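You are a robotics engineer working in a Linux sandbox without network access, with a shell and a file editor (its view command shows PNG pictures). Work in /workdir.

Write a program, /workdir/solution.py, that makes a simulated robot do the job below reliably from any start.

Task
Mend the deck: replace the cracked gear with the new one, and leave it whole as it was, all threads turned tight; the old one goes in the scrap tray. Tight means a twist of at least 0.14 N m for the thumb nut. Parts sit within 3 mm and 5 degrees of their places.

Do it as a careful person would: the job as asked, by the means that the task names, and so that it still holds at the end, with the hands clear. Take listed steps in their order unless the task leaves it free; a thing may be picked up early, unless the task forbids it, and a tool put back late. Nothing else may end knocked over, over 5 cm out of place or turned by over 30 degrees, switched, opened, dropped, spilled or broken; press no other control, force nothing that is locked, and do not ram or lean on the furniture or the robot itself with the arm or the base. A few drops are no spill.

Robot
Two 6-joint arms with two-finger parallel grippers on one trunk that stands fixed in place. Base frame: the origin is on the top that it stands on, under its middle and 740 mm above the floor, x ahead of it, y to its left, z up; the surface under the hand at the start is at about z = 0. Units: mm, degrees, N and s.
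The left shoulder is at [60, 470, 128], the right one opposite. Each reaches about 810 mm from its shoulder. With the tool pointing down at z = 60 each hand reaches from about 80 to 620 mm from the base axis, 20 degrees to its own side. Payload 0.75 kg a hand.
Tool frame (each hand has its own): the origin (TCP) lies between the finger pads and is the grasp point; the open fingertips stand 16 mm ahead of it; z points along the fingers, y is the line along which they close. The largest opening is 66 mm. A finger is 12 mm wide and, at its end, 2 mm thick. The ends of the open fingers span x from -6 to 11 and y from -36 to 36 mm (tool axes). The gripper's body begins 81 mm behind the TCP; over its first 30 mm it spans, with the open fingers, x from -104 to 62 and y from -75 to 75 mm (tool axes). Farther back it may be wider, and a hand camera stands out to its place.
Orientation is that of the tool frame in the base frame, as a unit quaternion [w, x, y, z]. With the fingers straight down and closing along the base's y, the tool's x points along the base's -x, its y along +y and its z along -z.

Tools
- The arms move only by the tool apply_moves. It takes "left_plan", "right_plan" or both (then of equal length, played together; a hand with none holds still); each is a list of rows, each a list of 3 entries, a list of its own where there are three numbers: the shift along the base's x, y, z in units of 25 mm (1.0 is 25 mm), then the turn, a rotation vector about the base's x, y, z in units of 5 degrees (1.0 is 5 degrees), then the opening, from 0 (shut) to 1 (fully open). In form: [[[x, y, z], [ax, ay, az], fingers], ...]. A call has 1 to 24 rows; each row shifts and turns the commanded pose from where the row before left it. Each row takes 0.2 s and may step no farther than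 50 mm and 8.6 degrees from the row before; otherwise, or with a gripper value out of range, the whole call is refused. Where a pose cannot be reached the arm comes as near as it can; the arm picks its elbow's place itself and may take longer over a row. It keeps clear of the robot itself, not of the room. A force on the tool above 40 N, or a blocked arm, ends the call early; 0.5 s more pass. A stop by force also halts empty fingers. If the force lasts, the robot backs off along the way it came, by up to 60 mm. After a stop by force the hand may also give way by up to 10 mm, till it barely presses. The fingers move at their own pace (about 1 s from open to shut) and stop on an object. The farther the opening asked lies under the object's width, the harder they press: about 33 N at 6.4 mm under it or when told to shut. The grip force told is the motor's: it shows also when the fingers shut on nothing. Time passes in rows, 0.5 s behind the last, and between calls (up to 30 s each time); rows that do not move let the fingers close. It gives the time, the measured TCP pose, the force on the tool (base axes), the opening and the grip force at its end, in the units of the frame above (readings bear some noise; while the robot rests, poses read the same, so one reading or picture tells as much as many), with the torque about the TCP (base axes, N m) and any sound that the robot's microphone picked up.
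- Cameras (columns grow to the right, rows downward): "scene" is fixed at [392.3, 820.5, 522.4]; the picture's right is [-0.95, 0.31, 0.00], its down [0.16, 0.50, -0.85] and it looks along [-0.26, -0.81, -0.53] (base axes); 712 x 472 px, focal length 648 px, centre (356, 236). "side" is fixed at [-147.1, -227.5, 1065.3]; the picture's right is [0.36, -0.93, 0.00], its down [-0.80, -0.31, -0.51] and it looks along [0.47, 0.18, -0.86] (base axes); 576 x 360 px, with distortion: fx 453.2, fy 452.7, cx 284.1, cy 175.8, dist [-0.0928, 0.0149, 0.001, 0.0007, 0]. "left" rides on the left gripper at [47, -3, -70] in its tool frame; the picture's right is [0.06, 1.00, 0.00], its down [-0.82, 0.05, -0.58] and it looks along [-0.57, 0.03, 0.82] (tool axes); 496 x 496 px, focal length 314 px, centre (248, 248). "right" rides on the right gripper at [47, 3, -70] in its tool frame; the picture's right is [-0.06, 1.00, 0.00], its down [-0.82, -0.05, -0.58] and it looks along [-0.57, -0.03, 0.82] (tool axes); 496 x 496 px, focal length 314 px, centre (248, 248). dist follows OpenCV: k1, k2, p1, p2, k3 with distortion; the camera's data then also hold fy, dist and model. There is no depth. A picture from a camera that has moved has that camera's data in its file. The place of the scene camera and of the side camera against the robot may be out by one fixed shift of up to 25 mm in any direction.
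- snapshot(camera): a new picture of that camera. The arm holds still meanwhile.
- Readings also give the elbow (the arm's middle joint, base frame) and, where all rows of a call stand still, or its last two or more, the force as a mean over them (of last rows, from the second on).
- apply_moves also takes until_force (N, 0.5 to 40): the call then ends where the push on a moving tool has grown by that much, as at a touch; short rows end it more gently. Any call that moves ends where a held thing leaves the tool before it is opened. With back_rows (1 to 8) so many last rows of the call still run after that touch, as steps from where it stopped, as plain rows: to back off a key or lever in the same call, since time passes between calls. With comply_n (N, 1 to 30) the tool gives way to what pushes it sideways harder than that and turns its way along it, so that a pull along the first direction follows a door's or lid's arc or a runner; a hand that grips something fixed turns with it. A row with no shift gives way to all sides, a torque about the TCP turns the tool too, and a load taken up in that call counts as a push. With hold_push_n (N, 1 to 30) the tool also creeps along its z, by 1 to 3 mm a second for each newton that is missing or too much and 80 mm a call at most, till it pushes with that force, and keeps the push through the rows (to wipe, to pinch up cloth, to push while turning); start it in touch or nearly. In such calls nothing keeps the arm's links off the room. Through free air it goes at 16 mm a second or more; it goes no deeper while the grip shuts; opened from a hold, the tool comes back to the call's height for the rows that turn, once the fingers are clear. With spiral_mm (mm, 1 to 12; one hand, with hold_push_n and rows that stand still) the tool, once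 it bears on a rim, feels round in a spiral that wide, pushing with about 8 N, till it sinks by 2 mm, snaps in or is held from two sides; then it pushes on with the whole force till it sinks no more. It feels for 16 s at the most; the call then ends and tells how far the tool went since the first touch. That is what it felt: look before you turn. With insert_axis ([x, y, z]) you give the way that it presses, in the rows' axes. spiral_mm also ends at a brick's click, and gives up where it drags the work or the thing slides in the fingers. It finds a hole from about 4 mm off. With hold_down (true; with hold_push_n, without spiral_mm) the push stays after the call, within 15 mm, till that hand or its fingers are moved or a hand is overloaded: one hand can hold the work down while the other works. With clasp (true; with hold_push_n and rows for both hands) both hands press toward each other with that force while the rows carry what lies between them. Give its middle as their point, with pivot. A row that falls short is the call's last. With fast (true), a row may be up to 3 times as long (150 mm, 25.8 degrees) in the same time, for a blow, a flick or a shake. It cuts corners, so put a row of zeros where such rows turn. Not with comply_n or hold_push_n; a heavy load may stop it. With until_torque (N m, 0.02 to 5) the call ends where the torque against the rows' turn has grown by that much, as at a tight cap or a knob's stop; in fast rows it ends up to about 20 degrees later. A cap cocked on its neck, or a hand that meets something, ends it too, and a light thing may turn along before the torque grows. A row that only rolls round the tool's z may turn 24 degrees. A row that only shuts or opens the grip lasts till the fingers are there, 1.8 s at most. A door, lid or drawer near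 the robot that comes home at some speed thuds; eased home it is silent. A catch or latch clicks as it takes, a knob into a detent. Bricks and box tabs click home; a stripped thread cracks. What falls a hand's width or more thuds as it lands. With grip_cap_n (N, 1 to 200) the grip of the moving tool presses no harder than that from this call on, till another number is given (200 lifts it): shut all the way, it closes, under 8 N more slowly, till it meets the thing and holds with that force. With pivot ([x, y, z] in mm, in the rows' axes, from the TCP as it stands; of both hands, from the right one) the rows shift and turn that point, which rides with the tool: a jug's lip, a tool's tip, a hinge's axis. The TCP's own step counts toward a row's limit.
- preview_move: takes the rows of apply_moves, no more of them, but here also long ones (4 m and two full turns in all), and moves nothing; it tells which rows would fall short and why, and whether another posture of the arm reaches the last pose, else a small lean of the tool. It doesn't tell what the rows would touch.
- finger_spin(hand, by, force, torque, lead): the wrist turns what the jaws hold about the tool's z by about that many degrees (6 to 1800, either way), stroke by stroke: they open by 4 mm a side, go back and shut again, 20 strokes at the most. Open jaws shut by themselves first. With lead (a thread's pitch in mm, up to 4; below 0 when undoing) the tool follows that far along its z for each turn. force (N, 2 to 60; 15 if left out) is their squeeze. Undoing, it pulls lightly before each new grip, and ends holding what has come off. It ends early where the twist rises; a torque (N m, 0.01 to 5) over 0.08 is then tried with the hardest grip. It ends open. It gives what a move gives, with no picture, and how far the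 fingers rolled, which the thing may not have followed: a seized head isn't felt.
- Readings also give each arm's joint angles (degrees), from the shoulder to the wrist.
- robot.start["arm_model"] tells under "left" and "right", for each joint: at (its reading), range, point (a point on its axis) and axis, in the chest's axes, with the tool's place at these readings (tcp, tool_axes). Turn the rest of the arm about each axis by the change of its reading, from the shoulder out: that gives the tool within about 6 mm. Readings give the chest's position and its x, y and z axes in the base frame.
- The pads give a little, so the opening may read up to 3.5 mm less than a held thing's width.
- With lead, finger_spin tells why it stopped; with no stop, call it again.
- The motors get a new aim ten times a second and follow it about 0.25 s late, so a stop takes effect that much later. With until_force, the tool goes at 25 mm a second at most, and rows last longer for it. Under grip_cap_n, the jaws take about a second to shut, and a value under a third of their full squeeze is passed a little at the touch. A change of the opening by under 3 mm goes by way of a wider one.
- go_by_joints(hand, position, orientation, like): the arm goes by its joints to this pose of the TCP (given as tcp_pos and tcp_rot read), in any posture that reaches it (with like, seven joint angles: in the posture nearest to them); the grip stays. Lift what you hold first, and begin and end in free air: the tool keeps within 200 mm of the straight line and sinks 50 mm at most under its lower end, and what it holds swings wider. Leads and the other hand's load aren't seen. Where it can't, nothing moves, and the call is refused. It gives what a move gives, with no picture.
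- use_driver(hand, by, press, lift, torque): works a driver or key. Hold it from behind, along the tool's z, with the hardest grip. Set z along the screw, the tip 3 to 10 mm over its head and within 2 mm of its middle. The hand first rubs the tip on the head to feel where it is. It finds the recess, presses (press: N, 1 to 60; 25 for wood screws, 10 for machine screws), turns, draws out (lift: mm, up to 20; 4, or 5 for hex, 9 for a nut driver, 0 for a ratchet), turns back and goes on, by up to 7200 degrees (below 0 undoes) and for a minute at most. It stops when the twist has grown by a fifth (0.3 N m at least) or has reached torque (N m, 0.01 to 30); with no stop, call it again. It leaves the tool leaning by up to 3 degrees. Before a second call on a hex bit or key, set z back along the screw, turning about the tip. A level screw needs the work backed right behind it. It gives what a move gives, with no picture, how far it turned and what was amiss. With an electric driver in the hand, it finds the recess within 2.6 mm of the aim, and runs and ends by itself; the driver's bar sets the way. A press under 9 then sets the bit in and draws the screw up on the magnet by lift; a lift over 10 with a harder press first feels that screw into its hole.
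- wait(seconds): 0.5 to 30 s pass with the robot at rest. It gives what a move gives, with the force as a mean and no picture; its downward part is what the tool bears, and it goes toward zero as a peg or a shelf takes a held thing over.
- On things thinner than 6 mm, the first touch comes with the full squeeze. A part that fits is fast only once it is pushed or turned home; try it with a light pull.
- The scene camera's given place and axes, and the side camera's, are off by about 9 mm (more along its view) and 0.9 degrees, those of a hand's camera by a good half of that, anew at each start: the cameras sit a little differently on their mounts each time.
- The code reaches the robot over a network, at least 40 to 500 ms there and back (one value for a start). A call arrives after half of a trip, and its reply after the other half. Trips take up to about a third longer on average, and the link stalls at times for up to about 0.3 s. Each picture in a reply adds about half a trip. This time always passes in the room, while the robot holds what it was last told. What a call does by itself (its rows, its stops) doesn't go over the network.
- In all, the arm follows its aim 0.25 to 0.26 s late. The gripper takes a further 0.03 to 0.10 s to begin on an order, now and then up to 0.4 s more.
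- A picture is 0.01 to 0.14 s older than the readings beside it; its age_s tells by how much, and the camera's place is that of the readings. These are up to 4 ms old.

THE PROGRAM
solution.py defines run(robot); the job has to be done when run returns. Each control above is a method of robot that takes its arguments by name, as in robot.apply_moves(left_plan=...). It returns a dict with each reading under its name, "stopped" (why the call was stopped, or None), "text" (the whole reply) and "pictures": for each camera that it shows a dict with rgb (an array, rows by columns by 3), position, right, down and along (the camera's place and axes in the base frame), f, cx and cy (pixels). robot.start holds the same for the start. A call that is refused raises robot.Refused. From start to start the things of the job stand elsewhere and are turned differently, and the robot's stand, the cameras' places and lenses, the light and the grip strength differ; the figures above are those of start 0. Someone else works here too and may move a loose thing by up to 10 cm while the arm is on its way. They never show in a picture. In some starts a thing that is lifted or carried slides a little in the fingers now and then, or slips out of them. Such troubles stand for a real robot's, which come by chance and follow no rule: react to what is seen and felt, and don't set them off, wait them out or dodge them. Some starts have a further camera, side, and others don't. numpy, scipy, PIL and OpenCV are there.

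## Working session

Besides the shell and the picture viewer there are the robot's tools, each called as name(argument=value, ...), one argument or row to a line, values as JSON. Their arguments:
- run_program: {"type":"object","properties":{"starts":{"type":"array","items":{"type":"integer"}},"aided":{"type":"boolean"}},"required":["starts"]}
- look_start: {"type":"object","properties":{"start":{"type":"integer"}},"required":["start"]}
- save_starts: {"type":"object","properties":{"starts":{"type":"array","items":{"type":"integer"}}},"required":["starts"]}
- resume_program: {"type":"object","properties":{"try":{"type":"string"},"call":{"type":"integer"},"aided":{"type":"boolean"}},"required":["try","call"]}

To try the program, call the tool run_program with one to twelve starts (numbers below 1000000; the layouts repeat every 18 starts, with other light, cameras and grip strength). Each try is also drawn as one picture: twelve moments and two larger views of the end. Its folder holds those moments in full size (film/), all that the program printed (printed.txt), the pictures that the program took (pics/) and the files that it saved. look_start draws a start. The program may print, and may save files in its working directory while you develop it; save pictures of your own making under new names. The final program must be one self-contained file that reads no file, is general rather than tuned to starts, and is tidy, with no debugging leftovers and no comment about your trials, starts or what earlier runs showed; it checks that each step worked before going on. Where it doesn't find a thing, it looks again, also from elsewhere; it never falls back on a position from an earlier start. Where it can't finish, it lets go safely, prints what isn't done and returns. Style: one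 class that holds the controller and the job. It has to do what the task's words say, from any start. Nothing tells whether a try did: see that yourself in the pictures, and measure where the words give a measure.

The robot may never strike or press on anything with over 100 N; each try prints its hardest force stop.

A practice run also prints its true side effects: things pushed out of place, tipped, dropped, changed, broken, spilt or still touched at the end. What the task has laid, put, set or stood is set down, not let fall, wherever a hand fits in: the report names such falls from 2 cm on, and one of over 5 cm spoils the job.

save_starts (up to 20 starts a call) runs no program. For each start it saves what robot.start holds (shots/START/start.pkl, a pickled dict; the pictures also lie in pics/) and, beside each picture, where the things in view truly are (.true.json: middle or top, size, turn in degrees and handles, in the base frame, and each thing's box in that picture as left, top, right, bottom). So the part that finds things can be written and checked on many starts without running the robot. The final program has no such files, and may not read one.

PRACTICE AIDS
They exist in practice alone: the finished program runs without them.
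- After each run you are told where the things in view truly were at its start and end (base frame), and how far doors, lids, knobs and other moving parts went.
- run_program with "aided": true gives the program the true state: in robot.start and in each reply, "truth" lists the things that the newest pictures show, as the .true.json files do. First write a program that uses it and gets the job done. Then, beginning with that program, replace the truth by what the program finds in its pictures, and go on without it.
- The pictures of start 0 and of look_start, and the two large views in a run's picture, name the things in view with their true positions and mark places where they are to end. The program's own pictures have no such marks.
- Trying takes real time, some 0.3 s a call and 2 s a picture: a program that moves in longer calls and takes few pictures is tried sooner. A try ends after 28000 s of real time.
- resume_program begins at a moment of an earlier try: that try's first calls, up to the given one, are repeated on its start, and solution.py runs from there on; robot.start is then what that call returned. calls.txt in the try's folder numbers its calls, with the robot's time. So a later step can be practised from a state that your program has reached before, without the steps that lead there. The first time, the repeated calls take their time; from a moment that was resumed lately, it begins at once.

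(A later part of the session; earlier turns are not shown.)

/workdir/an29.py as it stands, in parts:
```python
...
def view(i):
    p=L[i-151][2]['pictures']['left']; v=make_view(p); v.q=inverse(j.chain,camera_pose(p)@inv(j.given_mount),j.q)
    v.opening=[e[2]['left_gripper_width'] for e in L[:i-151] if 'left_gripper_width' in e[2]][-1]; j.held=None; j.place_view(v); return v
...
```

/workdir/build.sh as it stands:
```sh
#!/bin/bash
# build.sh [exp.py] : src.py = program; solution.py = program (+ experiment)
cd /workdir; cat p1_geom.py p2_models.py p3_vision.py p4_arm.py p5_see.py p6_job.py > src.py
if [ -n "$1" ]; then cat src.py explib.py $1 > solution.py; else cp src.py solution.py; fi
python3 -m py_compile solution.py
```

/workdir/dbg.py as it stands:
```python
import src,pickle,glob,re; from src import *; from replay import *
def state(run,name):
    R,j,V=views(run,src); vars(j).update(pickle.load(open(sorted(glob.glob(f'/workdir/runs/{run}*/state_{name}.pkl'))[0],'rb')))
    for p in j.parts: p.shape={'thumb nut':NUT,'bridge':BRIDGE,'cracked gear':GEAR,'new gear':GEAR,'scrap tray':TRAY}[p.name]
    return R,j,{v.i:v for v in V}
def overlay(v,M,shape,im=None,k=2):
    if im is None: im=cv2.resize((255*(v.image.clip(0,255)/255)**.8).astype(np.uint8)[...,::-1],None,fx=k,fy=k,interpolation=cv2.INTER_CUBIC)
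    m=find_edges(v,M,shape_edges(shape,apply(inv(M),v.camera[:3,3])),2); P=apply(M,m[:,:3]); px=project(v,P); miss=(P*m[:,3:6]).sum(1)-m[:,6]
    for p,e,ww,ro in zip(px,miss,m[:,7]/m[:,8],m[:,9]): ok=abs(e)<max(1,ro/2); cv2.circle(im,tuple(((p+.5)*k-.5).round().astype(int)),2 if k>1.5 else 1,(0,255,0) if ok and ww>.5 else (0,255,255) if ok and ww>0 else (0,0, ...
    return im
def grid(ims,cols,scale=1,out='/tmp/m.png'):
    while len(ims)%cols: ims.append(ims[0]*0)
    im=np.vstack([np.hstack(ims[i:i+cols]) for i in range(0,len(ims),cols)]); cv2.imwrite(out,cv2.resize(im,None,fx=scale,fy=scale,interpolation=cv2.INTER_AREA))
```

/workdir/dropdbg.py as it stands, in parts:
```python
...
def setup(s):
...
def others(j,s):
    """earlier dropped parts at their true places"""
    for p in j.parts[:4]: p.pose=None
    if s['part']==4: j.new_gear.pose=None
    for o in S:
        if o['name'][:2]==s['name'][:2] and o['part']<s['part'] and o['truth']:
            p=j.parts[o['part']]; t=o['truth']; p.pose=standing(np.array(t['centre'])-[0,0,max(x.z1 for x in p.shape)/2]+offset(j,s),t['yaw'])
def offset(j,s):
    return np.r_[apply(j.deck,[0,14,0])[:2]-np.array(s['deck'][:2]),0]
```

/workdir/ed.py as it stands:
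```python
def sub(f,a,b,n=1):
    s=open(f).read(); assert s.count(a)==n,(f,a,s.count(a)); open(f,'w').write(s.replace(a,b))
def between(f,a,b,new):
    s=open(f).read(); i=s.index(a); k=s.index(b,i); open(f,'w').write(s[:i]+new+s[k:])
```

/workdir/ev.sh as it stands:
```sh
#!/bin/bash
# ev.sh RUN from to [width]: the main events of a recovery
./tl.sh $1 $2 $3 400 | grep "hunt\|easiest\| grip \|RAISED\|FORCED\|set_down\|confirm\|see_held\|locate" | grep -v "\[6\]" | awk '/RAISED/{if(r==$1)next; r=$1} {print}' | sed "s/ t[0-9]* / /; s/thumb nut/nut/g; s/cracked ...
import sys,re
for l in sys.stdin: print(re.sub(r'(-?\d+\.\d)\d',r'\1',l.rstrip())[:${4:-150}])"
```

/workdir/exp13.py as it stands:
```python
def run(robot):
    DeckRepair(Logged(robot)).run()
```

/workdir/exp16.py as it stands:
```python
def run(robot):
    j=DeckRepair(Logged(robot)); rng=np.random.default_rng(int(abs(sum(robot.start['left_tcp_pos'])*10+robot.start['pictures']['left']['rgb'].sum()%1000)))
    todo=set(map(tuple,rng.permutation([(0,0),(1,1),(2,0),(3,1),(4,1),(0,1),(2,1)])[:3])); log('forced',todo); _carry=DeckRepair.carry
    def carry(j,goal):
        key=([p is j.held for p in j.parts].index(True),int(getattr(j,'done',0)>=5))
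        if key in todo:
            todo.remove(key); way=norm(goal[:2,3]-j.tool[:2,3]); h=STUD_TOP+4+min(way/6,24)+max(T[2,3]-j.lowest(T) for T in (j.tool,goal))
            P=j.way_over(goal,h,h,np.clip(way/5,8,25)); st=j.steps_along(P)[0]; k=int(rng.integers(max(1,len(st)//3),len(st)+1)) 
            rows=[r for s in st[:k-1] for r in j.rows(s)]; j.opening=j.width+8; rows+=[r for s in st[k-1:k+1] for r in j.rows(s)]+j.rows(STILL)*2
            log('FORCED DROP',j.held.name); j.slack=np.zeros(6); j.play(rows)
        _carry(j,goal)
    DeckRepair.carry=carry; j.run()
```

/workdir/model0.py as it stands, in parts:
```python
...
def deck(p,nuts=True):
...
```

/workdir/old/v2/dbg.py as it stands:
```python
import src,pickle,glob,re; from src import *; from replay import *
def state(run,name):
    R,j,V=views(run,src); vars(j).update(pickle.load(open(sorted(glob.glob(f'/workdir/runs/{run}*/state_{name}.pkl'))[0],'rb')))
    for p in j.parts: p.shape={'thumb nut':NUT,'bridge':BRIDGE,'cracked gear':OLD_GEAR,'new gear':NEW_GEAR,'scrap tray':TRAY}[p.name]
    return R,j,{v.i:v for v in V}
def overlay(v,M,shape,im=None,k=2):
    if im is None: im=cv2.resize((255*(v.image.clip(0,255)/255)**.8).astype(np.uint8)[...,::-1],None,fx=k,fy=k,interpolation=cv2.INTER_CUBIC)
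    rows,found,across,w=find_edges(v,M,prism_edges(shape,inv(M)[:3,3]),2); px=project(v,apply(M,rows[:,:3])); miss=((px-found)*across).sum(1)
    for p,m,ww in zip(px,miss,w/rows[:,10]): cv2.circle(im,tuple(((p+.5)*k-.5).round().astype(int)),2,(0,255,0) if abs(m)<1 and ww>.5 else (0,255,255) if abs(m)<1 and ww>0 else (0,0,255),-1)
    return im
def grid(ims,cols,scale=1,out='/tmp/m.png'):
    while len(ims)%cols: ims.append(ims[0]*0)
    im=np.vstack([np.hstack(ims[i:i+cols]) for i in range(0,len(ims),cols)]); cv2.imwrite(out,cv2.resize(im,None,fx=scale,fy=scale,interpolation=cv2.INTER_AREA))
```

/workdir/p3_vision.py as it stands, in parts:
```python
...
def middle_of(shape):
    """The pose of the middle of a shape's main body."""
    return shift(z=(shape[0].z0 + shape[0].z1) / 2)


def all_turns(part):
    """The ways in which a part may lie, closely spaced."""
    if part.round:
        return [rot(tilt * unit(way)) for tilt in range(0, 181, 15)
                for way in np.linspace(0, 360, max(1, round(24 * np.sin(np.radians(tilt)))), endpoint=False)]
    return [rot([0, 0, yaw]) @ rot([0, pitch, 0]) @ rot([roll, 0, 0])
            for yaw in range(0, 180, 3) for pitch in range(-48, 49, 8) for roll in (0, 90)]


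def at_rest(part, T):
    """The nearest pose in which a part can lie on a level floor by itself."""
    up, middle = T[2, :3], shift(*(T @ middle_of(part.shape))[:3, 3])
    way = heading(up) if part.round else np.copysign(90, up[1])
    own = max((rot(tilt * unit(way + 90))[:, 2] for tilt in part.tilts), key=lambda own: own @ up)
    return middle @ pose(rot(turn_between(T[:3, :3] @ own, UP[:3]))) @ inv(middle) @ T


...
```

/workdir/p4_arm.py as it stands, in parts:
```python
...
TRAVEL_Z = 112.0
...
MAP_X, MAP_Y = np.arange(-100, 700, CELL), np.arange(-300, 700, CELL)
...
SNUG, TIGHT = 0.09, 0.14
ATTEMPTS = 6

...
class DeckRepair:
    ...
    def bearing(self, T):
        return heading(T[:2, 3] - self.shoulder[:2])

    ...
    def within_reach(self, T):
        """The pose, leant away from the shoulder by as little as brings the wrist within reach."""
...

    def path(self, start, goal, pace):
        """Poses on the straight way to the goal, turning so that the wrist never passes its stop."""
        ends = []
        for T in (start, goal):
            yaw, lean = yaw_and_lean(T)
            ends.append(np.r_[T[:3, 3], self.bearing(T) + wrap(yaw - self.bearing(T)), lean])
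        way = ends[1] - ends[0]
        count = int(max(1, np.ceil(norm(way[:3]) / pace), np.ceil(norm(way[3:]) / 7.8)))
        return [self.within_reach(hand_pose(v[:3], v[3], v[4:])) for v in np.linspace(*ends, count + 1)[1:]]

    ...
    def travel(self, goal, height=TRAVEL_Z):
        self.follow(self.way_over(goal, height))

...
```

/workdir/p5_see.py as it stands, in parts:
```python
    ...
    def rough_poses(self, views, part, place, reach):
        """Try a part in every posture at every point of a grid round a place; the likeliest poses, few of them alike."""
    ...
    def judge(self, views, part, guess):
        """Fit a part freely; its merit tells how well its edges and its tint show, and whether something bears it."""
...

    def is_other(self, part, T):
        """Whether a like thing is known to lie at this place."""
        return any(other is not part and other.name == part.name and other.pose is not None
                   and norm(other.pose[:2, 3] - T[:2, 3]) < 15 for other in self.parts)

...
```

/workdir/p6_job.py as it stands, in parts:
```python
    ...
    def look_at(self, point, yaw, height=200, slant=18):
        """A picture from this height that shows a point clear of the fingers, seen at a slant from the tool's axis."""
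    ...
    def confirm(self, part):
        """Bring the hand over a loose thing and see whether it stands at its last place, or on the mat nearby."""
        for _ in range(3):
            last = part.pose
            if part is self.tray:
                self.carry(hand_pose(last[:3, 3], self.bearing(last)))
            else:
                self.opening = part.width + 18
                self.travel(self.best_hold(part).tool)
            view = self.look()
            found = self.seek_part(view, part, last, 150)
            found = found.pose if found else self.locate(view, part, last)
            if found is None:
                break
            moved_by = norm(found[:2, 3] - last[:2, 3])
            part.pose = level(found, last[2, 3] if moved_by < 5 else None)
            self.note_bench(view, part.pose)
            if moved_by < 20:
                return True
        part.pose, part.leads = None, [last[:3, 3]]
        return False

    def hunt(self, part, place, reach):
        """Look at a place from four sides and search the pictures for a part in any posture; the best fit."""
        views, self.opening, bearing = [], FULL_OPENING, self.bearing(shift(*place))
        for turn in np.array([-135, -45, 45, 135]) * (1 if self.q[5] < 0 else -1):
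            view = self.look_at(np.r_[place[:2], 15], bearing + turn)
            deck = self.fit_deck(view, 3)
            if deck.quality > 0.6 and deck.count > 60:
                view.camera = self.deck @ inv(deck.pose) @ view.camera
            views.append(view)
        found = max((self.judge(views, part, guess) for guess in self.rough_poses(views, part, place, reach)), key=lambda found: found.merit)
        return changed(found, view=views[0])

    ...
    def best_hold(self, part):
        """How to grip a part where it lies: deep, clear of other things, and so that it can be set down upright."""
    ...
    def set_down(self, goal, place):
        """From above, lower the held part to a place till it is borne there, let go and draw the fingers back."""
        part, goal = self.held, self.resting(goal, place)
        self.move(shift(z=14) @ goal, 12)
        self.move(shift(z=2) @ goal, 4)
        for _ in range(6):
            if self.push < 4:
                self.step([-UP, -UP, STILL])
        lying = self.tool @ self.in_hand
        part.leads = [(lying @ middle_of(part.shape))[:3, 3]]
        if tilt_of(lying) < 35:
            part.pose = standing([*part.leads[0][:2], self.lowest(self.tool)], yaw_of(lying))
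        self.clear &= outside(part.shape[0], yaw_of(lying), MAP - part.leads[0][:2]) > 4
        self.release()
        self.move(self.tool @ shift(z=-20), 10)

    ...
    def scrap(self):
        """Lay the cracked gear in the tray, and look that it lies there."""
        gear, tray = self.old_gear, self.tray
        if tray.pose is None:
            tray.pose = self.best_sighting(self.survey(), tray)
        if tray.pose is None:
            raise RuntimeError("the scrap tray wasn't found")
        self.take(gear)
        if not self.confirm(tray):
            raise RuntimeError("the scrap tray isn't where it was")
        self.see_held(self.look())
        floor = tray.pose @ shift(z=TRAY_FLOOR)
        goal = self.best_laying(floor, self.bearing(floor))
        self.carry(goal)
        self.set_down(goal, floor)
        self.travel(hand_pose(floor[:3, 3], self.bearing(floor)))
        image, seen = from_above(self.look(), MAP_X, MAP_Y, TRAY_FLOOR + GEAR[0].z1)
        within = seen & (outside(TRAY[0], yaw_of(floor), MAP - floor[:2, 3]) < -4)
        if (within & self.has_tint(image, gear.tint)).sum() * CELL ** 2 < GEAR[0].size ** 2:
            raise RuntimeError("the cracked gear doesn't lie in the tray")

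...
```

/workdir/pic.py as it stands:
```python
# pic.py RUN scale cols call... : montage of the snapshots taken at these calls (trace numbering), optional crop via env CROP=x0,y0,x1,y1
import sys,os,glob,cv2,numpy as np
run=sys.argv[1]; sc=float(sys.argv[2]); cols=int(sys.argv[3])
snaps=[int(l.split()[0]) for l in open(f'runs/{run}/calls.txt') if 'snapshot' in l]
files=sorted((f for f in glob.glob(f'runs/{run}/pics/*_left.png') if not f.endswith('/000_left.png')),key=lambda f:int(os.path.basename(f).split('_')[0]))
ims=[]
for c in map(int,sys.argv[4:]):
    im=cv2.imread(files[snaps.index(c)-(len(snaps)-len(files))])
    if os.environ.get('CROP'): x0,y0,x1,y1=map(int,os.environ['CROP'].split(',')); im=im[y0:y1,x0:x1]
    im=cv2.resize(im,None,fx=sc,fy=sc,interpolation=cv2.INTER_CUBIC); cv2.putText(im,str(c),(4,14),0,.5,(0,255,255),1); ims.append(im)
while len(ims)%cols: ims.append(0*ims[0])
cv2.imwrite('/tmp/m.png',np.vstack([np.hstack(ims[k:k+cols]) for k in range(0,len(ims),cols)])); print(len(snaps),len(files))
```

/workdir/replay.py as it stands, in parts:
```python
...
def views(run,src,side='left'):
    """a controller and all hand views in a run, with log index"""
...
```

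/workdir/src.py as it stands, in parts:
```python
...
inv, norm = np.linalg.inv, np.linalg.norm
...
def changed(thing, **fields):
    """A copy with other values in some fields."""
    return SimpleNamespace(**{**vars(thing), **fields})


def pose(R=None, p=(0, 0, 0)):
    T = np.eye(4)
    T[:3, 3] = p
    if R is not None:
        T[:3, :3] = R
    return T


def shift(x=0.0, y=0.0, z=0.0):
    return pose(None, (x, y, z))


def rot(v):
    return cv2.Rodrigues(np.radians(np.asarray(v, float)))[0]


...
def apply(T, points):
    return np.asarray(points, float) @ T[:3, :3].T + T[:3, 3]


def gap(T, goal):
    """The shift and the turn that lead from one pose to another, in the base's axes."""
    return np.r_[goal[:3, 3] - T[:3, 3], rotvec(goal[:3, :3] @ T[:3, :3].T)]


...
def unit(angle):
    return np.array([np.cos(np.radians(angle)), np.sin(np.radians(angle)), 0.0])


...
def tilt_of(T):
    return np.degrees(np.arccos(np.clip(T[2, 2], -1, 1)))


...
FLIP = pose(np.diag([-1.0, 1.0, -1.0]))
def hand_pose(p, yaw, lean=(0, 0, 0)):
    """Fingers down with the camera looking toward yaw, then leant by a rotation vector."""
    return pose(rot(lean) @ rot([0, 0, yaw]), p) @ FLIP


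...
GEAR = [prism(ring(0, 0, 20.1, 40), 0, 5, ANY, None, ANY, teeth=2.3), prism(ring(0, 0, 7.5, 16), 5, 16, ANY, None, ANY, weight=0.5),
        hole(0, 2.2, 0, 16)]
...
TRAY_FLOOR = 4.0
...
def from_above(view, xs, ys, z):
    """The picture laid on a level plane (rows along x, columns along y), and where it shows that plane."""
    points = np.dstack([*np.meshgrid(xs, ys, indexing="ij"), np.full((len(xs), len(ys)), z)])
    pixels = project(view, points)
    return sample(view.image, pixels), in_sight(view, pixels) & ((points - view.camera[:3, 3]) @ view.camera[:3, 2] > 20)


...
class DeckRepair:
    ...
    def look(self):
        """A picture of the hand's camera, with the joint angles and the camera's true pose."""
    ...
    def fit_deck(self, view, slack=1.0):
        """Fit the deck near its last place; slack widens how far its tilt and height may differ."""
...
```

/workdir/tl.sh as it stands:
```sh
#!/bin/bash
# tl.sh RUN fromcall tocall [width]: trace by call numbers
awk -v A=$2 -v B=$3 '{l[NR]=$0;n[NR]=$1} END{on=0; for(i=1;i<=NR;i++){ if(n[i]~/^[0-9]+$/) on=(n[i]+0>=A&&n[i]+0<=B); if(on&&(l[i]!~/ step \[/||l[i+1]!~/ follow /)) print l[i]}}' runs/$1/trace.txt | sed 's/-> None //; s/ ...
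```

View /tmp/m.png

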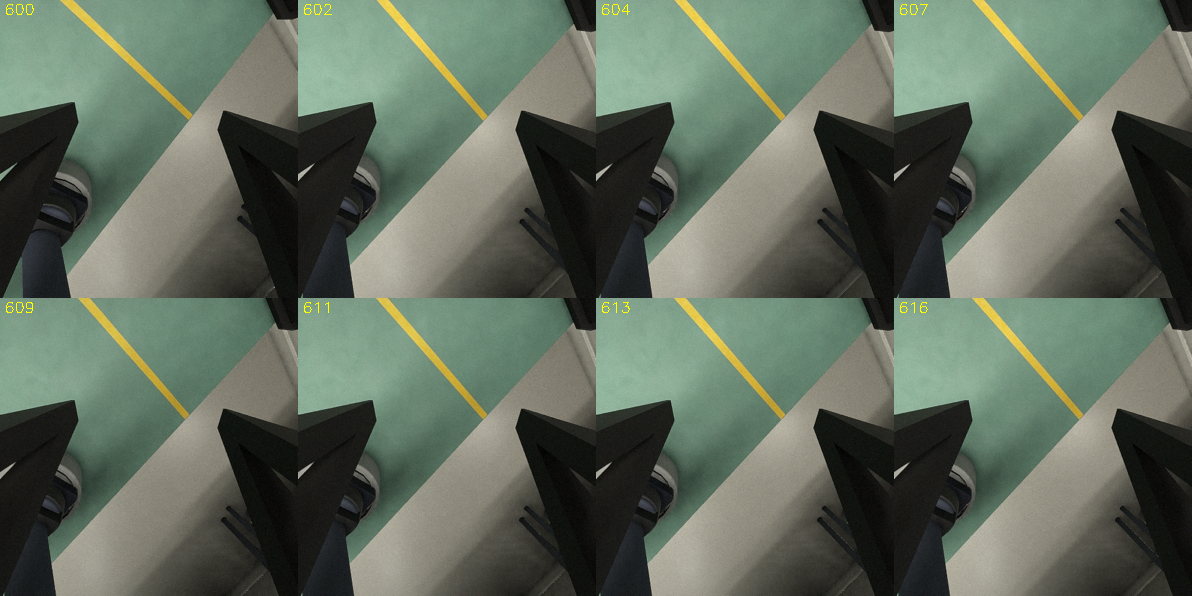

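```bash
cd /workdir && ./tl.sh 031_start45 1000 1020 210 | grep -v "fit_deck\|follow" | tail -32; echo; ./ev.sh 031_start45 195 290 190 | grep -v locate | head -20
```

```text
1000 t1896 set_fingers 0 [250.42 139.83 15.06]F[-2.1, -0.2, 6.7] Tz0.05 w18.9 g33.0
1000 t1896 grip thumb nut [252.64 145.03 -1.72 -0.02 -0.02 -1.07] [253.6 143.28 14.79 -61.07] 18.80 [ -3.55 0.01 -16.76 0.04 0.07 -0. ] F[-2.1, -0.2, 6.7] Tz0.05 w18.9
1001 t1897 pick_up thumb nut 
1002 t1902 carry [154.35 54.43 83.77 53.91] 
1003 t1902 see_held ns -> True [ -2.01 0.14 -19.87 0.12 0.73 -0.02]
1005 t1903 see_held ns -> True [ -1.61 0.2 -19.87 0.21 -0.67 -0.03]
1006 t1905 step [5] [152.82 52.89 87.99] foot 68.11 F[-0.2, -1.0, 1.0] Tz-0.03 w18.9
1007 t1906 step [5] [155.07 53.71 87.82] foot 67.95 F[0.8, -3.2, 0.3] Tz-0.01 w18.9
1008 t1908 step [5] [155.23 53.73 87.54] foot 67.68 F[1.5, -2.5, -0.6] Tz0.0 w18.9
1009 t1910 step [5] [154.35 53.34 87.14] foot 67.29 F[0.0, -1.7, -0.2] Tz-0.03 w18.9
1010 t1911 step [5] [151.96 52.37 87.83] foot 67.98 F[0.7, -2.6, 0.9] Tz0.0 w18.9
1011 t1913 step [5] [151.78 52.82 87.63] foot 67.78 F[1.2, -3.4, 0.3] Tz-0.01 w18.6
1012 t1915 step [5] [152.06 53.97 88.45] foot 68.59 F[0.9, -0.6, -0.9] Tz0.02 w18.6
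1013 t1916 step [5] [153.73 52.27 90.47] foot 70.62 F[0.6, -1.4, -0.7] Tz0.02 w18.6
1014 t1918 step [5] [153.72 52.82 90.53] foot 70.68 F[0.9, -2.1, 0.3] Tz0.0 w18.6
1014 t1918 settle [153.4 53.04 89.42 53.9 ] 0.40 1.00 3 n9 miss [-0.32 0.22 -1.11 -0. 0.09 0.11]
1015 t1920 step [10] [154.51 54.4 84.04] foot 64.18 F[0.3, 0.5, 0.7] Tz-0.01 w18.6
1016 t1921 step [2] [154.49 54.88 83.75] foot 63.89 F[1.5, -3.0, -0.1] Tz-0.01 w18.6
1017 t1922 set_fingers 28.80 [154.41 54.92 83.63]F[0.4, 0.1, 0.5] Tz0.01 w28.8 g0.1
1017 t1922 release 
1017 t1922 insert 
1019 t1924 locate ns thumb nut [152.24 51.44 63.93 0.04 0.11 -36.1 ] [6] 0.47 
1019 t1924 on_seat thumb nut -> False [('thumb nut', [163.0, 76.0, 40.0], 179.0, 45), ('thumb nut', [217.0, -36.0, 36.0], 142.0, 0)]
== checkpoint fail call 1020 t 1925
== checkpoint t09 call 1021 t 1926

 210 hunt bridge [109.0 100.9 109.6 ] 90 -> q0.7 n254 merit 0.6 at [114.5 106.5 24.6] tilt 77 [('gear bridge', [112, 105, 26], -89, 71)]
 218 hunt bridge [110.1 106.2 23.6] 24 -> q0.5 n189 merit 0.1 at [113.0 105.2 30.2] tilt 77 [('gear bridge', [112, 105, 26], -89, 71)]
 226 hunt bridge [194.8 18.7 87.4] 90 -> q0.3 n121 merit 0.0 at [212.3 82.7 39.3] tilt 10 [('gear bridge', [112, 105, 26], -89, 71)]
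 249 hunt bridge [122.2 537.1 0. ] 90 -> q0.4 n98 merit 0.0 at [168.4 619.8 10.1] tilt 108 [('gear bridge', [112, 105, 26], -89, 71)]
 258 hunt bridge [415.7 -45.9 0.1] 90 -> q0.2 n56 merit -0.1 at [375.6 -52.7 26.0] tilt 99 [('gear bridge', [112, 105, 26], -89, 71)]
 258 pick_up RAISED the bridge wasn't found
 273 hunt bridge [109.0 100.9 109.6 ] 90 -> q0.5 n190 merit 0.2 at [113.7 106.1 27.9] tilt 77 [('gear bridge', [112, 105, 26], -89, 71)]
 281 hunt bridge [109.4 105.7 26.9] 24 -> q0.7 n258 merit 0.6 at [114.6 106.6 24.5] tilt 77 [('gear bridge', [112, 105, 26], -89, 71)]
 282 easiest bridge [540] cost 61.7 w 8.5 at [111.1 110.2 38.4] yaw -87 lean [-13.2 -14.7 0. ]
```

```bash
cd /workdir && n=$(grep -m1 "RAISED.*sit in" runs/031_start49/trace.txt | awk '{print $1}'); grep "checkpoint" runs/031_start49/trace.txt | tr '\n' ';' | sed 's/== checkpoint//g'; echo; grep -n "on_seat.*False" runs/031_start49/trace.txt | cut -c1-200
```

```text
 s01 call 23 t 41; s02 call 24 t 42; t01 call 69 t 143; s03 call 96 t 175; s04 call 150 t 291; s05 call 169 t 318; s06 call 191 t 347; s07 call 238 t 409; s08 call 280 t 467; t02 call 300 t 492; s09 call 424 t 691; t03 call 439 t 710; t04 call 504 t 807; s10 call 635 t 1048; t05 call 636 t 1049;
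504: 306 t501 on_seat thumb nut -> False [('thumb nut', [100.0, 328.0, 36.0], 95.0, 0), ('thumb nut', [95.0, 216.0, 36.0], 94.0, 0)]
705: 445 t718 on_seat thumb nut -> False [('thumb nut', [130.0, 326.0, 65.0], 100.0, 0), ('thumb nut', [104.0, 234.0, 40.0], 176.0, 90)]
808: 503 t805 on_seat thumb nut -> False [('thumb nut', [131.0, 326.0, 65.0], 101.0, 0), ('thumb nut', [128.0, 228.0, 70.0], -1.0, 141)]
821: 510 t815 on_seat thumb nut -> False [('thumb nut', [131.0, 326.0, 65.0], 101.0, 0), ('thumb nut', [128.0, 228.0, 70.0], -1.0, 141)]
```

```bash
cd /workdir && ./ev.sh 031_start49 436 640 190 | head -60; CROP=148,100,348,300 python3 pic.py 031_start45 1.6 4 $(grep snapshot runs/031_start45/calls.txt | awk '$1>=989 && $1<=1019 {print $1}')
```

```text
 436 grip nut [ 91.4 219.0 30.2 0. -0.0 -1.7] [ 93.4 219.0 46.7 -1.7] 18.8 [ -2.9 0.0 -15.9 0.1 0.1 -0. ] F[0.4, -0.9, 5.4] w18.8
FORCED DROP nut
 438 insert RAISED the nut slipped out of the fingers
 453 hunt nut [ 93.5 219.3 60.3] 90 -> q0.6 n176 merit 0.6 at [100.2 238.5 38.2] tilt 81 [[130, 326, 65], 100, 0), [104, 234, 40], 176, 90)]
 456 easiest nut [900] cost 118.0 w 18.8 at [ 93.0 236.5 50.9 ] yaw -88 lean [-29.5 0. -0. ]
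 459 locate nut [100.5 244.4 37.2 80.8 -3.1 -2.1 ] -> [101.5 243.7 37.3 80.7 -6.8 -6.4]
 461 locate nut [101.5 243.7 37.3 80.7 -6.8 -6.4]
 466 grip nut [101.5 243.7 37.3 80.7 -6.8 -6.4] [ 93.3 236.6 50.9 -93.5] 18.8 [ -8.5 -0. -11.1 -0.0 78.9 0.0] F[-2.3, -0.2, 3.7] w18.8
 469 easiest nut [72] cost 1.0 w 18.8 at [ 25.5 193.6 17.6] yaw -66 lean [ -0.0 -45. 0. ]
 471 see_held -> True [ -7.7 -0.0 -22. -0.1 79.5 0.1]
 479 set_down [ 25.5 193.6 17.6 -66.4] [ 28. 188. 0. 0. 0. 0.]
 479 easiest nut [2160] cost 2.0 w 18.8 at [ 27.6 185.3 13.7 ] yaw -97 lean [0. 0. 0.]
 481 confirm nut -> True
 481 easiest nut [2160] cost 0.2 w 18.8 at [ 21.3 194.5 14.9] yaw -105 lean [ 0. 0. -0.]
 484 locate nut [ 21.8 196.4 -1.5 0. 0. -0.0] -> [ 21.4 196.5 -1.8 -0.0 0. -0.2 ]
 486 locate nut [ 21.4 196.5 -1.8 -0.0 0. -0.2 ] -> [ 21.6 196.2 -2.4 -0.0 0. -0.0]
 491 grip nut [ 21.6 196.2 -2.4 -0.0 0. -0.0] [ 21.1 194.3 14.1 -105.0] 18.8 [ -3.2 -0.0 -15.7 -0.1 -0.0 -0. ] F[0.2, 4, 9.9] w18.8
 494 see_held -> True [ -2.2 -0.1 -19.4 -0.1 -0.3 0.0]
 496 see_held -> True [ -1.6 -0.0 -21.9 -0.1 0.9 0.0]
 518 hunt nut [ 21.8 196.4 -1.5] 90 -> q0.4 n78 merit 0.1 at [103.3 256.6 40.4] tilt 119 [[131, 326, 65], 101, 0), [128, 228, 70], -1, 141)]
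 526 hunt nut [139.3 276.1 0. ] 90 -> q0.7 n227 merit 0.6 at [124.3 230.7 69.1] tilt 141 [[131, 326, 65], 101, 0), [128, 228, 70], -1, 141)]
 527 easiest nut [1620] cost 77.1 w 18.8 at [124.8 223.5 74.4 ] yaw -86 lean [ 0. 30. -0.]
 530 locate nut [ 124.1 234.5 73.8 -176.1 ] -> [ 124.1 234.3 73.7 -176.6]
 532 locate nut [ 124.1 234.3 73.7 -176.6] -> [ 124.4 234.3 73.8 -177.7 ]
 538 grip nut [ 124.4 234.3 73.8 -177.7 ] [124.8 223.3 74.4 -87.9] 18.8 [ -9.7 -0.0 -4.2 -0.1 110.5 0.2] F[0.9, 1.2, 1] w18.8
 543 easiest nut [72] cost 3.0 w 18.8 at [257.0 234.9 17.6] yaw -111 lean [ -0.1 -45. 0. ]
 545 see_held -> True [-11.0 -0.1 -3.2 -0.2 109.1 0.2]
 550 set_down [ 257.0 234.9 17.6 -110.5] [256. 232. 0. 0. 0. 0.]
 558 hunt nut [255.5 230.9 11.4] 90 -> q0.9 n235 merit 0.8 at [263.7 244.1 5.4] tilt 0 [[131, 326, 65], 101, 0), [267, 240, 6], -19, 0)]
 558 easiest nut [2160] cost 0.9 w 18.8 at [264.2 242.2 15.9] yaw -74 lean [0. 0. 0.]
 561 locate nut [263.7 244.1 -0.5 -0. 0. 0.4] -> [262.7 243.4 0.4 -0.0 -0. 0.4]
 563 locate nut [262.7 243.4 0.4 -0.0 -0. 0.4] -> [262.7 243.3 0.7 -0.0 -0. 0.5]
 566 grip nut [262.7 243.3 0.7 -0.0 -0. 0.5] [263.2 241.4 17.2 -74.0] 18.8 [ -0.6 0.0 -16.1 0.2 -0.4 0. ] F[-0.7, 0.3, 3.4] w18.8
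 569 see_held -> True [ -0.9 0.1 -16.8 0.1 0.2 -0. ]
 571 see_held -> True [ -0.9 0.0 -16.7 0.1 0.2 -0. ]
 582 see_held -> True [ -1.0 -0. -16.6 0.0 0.4 0. ]
 584 see_held -> True [ -0.8 0.0 -17. 0.0 0.2 -0. ]
329 329
```

View /tmp/m.png

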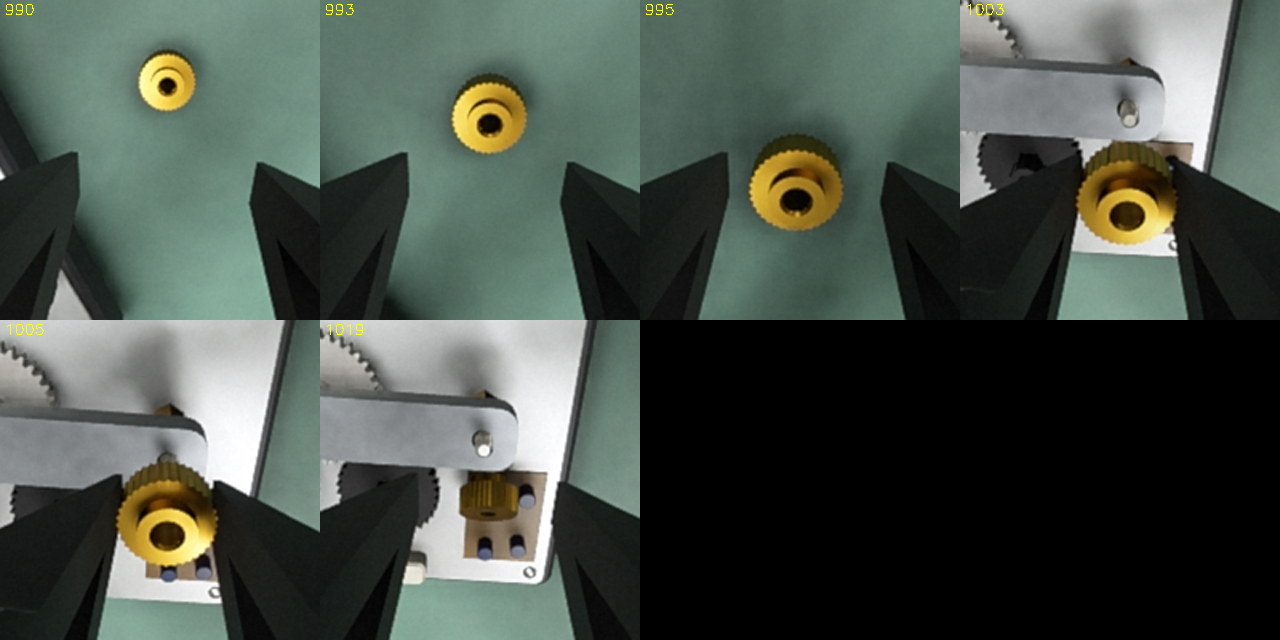

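```bash
cd /workdir && mkdir -p old/v6 && cp p?_*.py old/v6/ && grep -l "dropdbg" an*.py srch*.py | tr '\n' ' '; cat $(grep -l "dropdbg" an*.py | sort -V | tail -1); cat ed.py
```

```text
an45.py an50.py an51.py an52.py an54.py srch.py from dropdbg import *
ims=[]
for s in S:
    if s['name'] in ('18_1','22_4','34_5','26_3'):
        j,part,H,C=setup(s); best=max(H,key=lambda v:j.fit_deck(v).count); f=j.fit_deck(best,3)
        g=square_grid(100,0.45); P=apply(f.pose,np.dstack([g[...,1],-g[...,0]+14,0*g[...,0]+31])); im=sample(best.image,project(best,P))[...,::-1].clip(0,255).astype(np.uint8).copy()
        for x in (-52,52): cv2.circle(im,(int((x+100)/.45),int((28+14+100)/.45)),int(9.8/.45),(0,0,255),1)
        cv2.circle(im,(int((18+100)/.45),int((21+14+100)/.45)),int(11/.45),(255,0,0),1)
        ims.append(im[50:-50])
grid(ims,2)
def sub(f,a,b,n=1):
    s=open(f).read(); assert s.count(a)==n,(f,a,s.count(a)); open(f,'w').write(s.replace(a,b))
def between(f,a,b,new):
    s=open(f).read(); i=s.index(a); k=s.index(b,i); open(f,'w').write(s[:i]+new+s[k:])
```

```bash
cd /workdir && cat an52.py | head -30; python3 - <<'E'
from ed import *
between('p3_vision.py','def all_turns(part):','def at_rest(part, T):','''def round_turns(tilts):
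    """The ways in which a round part may lie at these tilts, closely spaced."""
    return [rot(tilt * unit(way)) for tilt in tilts
            for way in np.linspace(0, 360, max(1, round(24 * np.sin(np.radians(tilt)))), endpoint=False)]


def all_turns(part):
    """The ways in which a part may lie, closely spaced."""
    if part.round:
        return round_turns(range(0, 181, 15))
    return [rot([0, 0, yaw]) @ rot([0, pitch, 0]) @ rot([roll, 0, 0])
            for yaw in range(0, 180, 3) for pitch in range(-48, 49, 8) for roll in (0, 90)]


''')
sub('p5_see.py','''    def is_other(self, part, T):''','''    def best_pose(self, views, part, place, reach):
        """Search pictures for a part in any posture; at its likeliest places a round one is tried in each way that it can rest."""
        middle, places = middle_of(part.shape), []
        finds = [self.judge(views, part, guess) for guess in self.rough_poses(views, part, place, reach)]
        for found in sorted(finds, key=lambda found: -found.merit):
            centre = (found.pose @ middle)[:3, 3]
            if part.round and len(places) < 2 and all(norm(centre - other) > 15 for other in places):
                places.append(centre)
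                finds += [self.judge(views, part, pose(R, centre) @ inv(middle)) for R in round_turns(part.tilts)]
        return max(finds, key=lambda found: found.merit)

    def is_other(self, part, T):''')
E
./build.sh exp13.py
```

```text
from dropdbg import *
ims=[]
for s in S:
    if s['name'] in ('18_1','18_2','19_1','20_1','21_1','22_1','29_1','25_1','29_2'):
        j,part,H,C=setup(s); c=np.array(s['truth']['centre'])+offset(j,s)
        for v in H+C: ims.append(crop(v,c,22,130))
        cv2.putText(ims[-7],s['name']+' %d'%s['truth']['tilt'],(2,12),0,.45,(0,0,255),1)
grid(ims,7)
```

```bash
cd /workdir && cat > an71.py <<'E'
from dropdbg import *
import time
np.set_printoptions(precision=1,suppress=True)
for s in S:
    t=s['truth']
    if not t or s['part']==2 or t['centre'][2]<-50: continue
    j,part,H,C=setup(s); others(j,s); part.pose=None
    c=np.array(t['centre'])+offset(j,s); views=C if len(C)>=4 else H
    for v in views:
        d=j.fit_deck(v,3)
        if d.quality>.6 and d.count>60: v.camera=j.deck@inv(d.pose)@v.camera
    t0=time.time(); a=max((j.judge(views,part,g) for g in j.rough_poses(views,part,c,24)),key=lambda f:f.merit); t1=time.time(); b=j.best_pose(views,part,c,24)
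    m=shift(z=max(x.z1 for x in part.shape)/2)
    print(s['name'],len(H),len(C),'z',t['centre'][2],'tilt',t['tilt'],'|',*['%.0f d%.1f m%.2f |'%(tilt_of(f.pose),norm((f.pose@m)[:3,3]-c),f.merit) for f in (a,b)],'%.0fs'%(time.time()-t1))
E
python3 an71.py
```

```text
18_1 4 3 z 36.0 tilt 0 | 0 d0.8 m0.94 | 0 d0.8 m0.94 | 12s
18_2 4 3 z 36.0 tilt 180 | 180 d1.8 m0.78 | 180 d1.9 m0.78 | 10s
18_5 4 3 z 11.0 tilt 138 | 153 d2.7 m0.36 | 139 d2.0 m0.57 | 6s
19_1 4 3 z 36.0 tilt 180 | 180 d1.4 m0.72 | 180 d1.4 m0.72 | 10s
19_2 4 3 z 10.0 tilt 90 | 90 d27.6 m-0.30 | 90 d31.1 m-0.14 | 6s
20_1 4 3 z 36.0 tilt 180 | 180 d0.7 m0.75 | 180 d0.7 m0.76 | 9s
20_2 4 3 z 36.0 tilt 180 | 180 d1.0 m0.83 | 180 d1.0 m0.83 | 9s
20_4 4 3 z 11.0 tilt 152 | 151 d3.4 m0.49 | 139 d1.4 m0.59 | 5s
20_5 4 3 z 42.0 tilt 132 | 132 d0.9 m0.69 | 133 d0.7 m0.73 | 6s
21_1 4 3 z 36.0 tilt 180 | 180 d2.1 m0.58 | 180 d2.1 m0.61 | 9s
21_2 4 3 z 10.0 tilt 90 | 0 d25.7 m0.11 | 0 d25.7 m0.11 | 8s
21_5 4 3 z 45.0 tilt 21 | 22 d2.3 m0.58 | 22 d2.3 m0.58 | 6s
22_1 4 3 z 36.0 tilt 0 | 0 d1.6 m0.80 | 0 d1.6 m0.81 | 11s
22_2 4 3 z 36.0 tilt 0 | 0 d0.8 m0.65 | 0 d0.8 m0.65 | 10s
22_4 4 3 z 41.0 tilt 0 | 18 d2.4 m0.41 | 0 d0.9 m0.62 | 6s
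22_5 4 3 z 11.0 tilt 138 | 139 d2.3 m0.86 | 139 d2.3 m0.86 | 6s
23_1 4 3 z 41.0 tilt 136 | 136 d0.9 m0.80 | 136 d0.9 m0.80 | 9s
23_2 4 3 z 70.0 tilt 0 | 159 d3.1 m0.32 | 0 d1.7 m0.82 | 9s
23_4 4 3 z 59.0 tilt 3 | 0 d1.4 m0.68 | 0 d1.4 m0.68 | 7s
23_5 4 3 z 8.0 tilt 0 | 0 d3.1 m0.81 | 0 d3.1 m0.82 | 5s
25_1 4 3 z 40.0 tilt 90 | 11 d6.9 m0.33 | 90 d4.8 m0.39 | 11s
25_2 4 3 z 70.0 tilt 0 | 27 d5.6 m0.36 | 26 d4.6 m0.44 | 11s
25_4 4 3 z 40.0 tilt 159 | 160 d1.2 m0.66 | 160 d1.2 m0.66 | 7s
25_5 4 3 z 38.0 tilt 0 | 0 d0.7 m0.71 | 0 d0.7 m0.71 | 7s
26_1 4 3 z 36.0 tilt 0 | 0 d0.6 m0.81 | 0 d0.6 m0.82 | 10s
26_2 4 3 z 36.0 tilt 180 | 180 d0.8 m0.69 | 180 d0.8 m0.71 | 10s
26_4 4 3 z 39.0 tilt 174 | 173 d1.8 m0.73 | 173 d1.8 m0.73 | 6s
26_5 4 3 z 39.0 tilt 176 | 180 d2.4 m0.57 | 180 d2.4 m0.57 | 5s
28_1 4 3 z 70.0 tilt 0 | 7 d1.4 m0.66 | 0 d1.4 m0.72 | 9s
28_2 4 3 z 36.0 tilt 0 | 0 d2.9 m0.83 | 0 d2.9 m0.83 | 10s
28_5 4 3 z 8.0 tilt 180 | 180 d5.2 m0.64 | 180 d5.1 m0.66 | 6s
29_1 4 3 z 36.0 tilt 180 | 180 d1.2 m0.82 | 180 d1.2 m0.82 | 11s
29_2 4 3 z 40.0 tilt 90 | 90 d1.0 m0.79 | 90 d1.2 m0.80 | 10s
29_5 4 3 z 40.0 tilt 180 | 180 d1.8 m0.59 | 180 d1.8 m0.60 | 7s
32_1 4 3 z 36.0 tilt 180 | 180 d1.9 m0.76 | 180 d1.9 m0.77 | 9s
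32_2 4 3 z 6.0 tilt 180 | 45 d2.3 m0.57 | 45 d2.3 m0.57 | 9s
32_5 4 3 z 53.0 tilt 14 | 15 d0.8 m0.58 | 15 d0.8 m0.58 | 6s
34_1 4 3 z 36.0 tilt 0 | 0 d1.3 m0.97 | 0 d1.3 m0.97 | 11s
34_2 4 3 z 70.0 tilt 0 | 155 d1.5 m0.33 | 27 d2.2 m0.43 | 8s
34_5 4 3 z 43.0 tilt 14 | 15 d1.7 m0.66 | 15 d1.7 m0.66 | 6s
```

```bash
cd /workdir && python3 - <<'E'
from ed import *
sub('p6_job.py','''            views.append(view)
        found = max((self.judge(views, part, guess) for guess in self.rough_poses(views, part, place, reach)), key=lambda found: found.merit)
        return changed(found, view=views[0])''','''            if all(norm(gap(view.camera, other.camera)) > 30 for other in views):
                views.append(view)
        found = self.best_pose(views, part, place, reach)
        return changed(found, merit=found.merit - 0.2 * (4 - len(views)), view=views[0])''')
sub('p4_arm.py','''    def path(self, start, goal, pace):''','''    def drawn_back(self, T):
        """The pose, brought within reach and drawn back along its fingers to the height of travel."""
        T = self.within_reach(T)
        return T @ shift(z=(TRAVEL_Z - T[2, 3]) / T[2, 2])

    def path(self, start, goal, pace):''')
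sub('p6_job.py','''                self.carry(hand_pose(last[:3, 3], self.bearing(last)))
            else:
                self.opening = part.width + 18
                self.travel(self.best_hold(part).tool)''','''                self.carry(self.drawn_back(hand_pose(apply(last, [0, 0, 30]), self.bearing(last))))
            else:
                self.opening = part.width + 18
                self.travel(self.drawn_back(self.best_hold(part).tool))''')
sub('p6_job.py','''        self.travel(hand_pose(floor[:3, 3], self.bearing(floor)))
        image, seen = from_above(self.look(), MAP_X, MAP_Y, TRAY_FLOOR + GEAR[0].z1)''','''        image, seen = from_above(self.look_at(floor[:3, 3], self.bearing(floor), 130), MAP_X, MAP_Y, TRAY_FLOOR + GEAR[0].z1)''')
sub('p6_job.py','''        if tilt_of(lying) < 35:
''','''        if max(tilt_of(lying), tilt_of(FLIP @ self.in_hand)) < 35:   # a part that was turned over is looked at afresh
''')
sub('p4_arm.py','ATTEMPTS = 6','ATTEMPTS = 8')
E
./build.sh exp16.py
```

```text
(no output)
```

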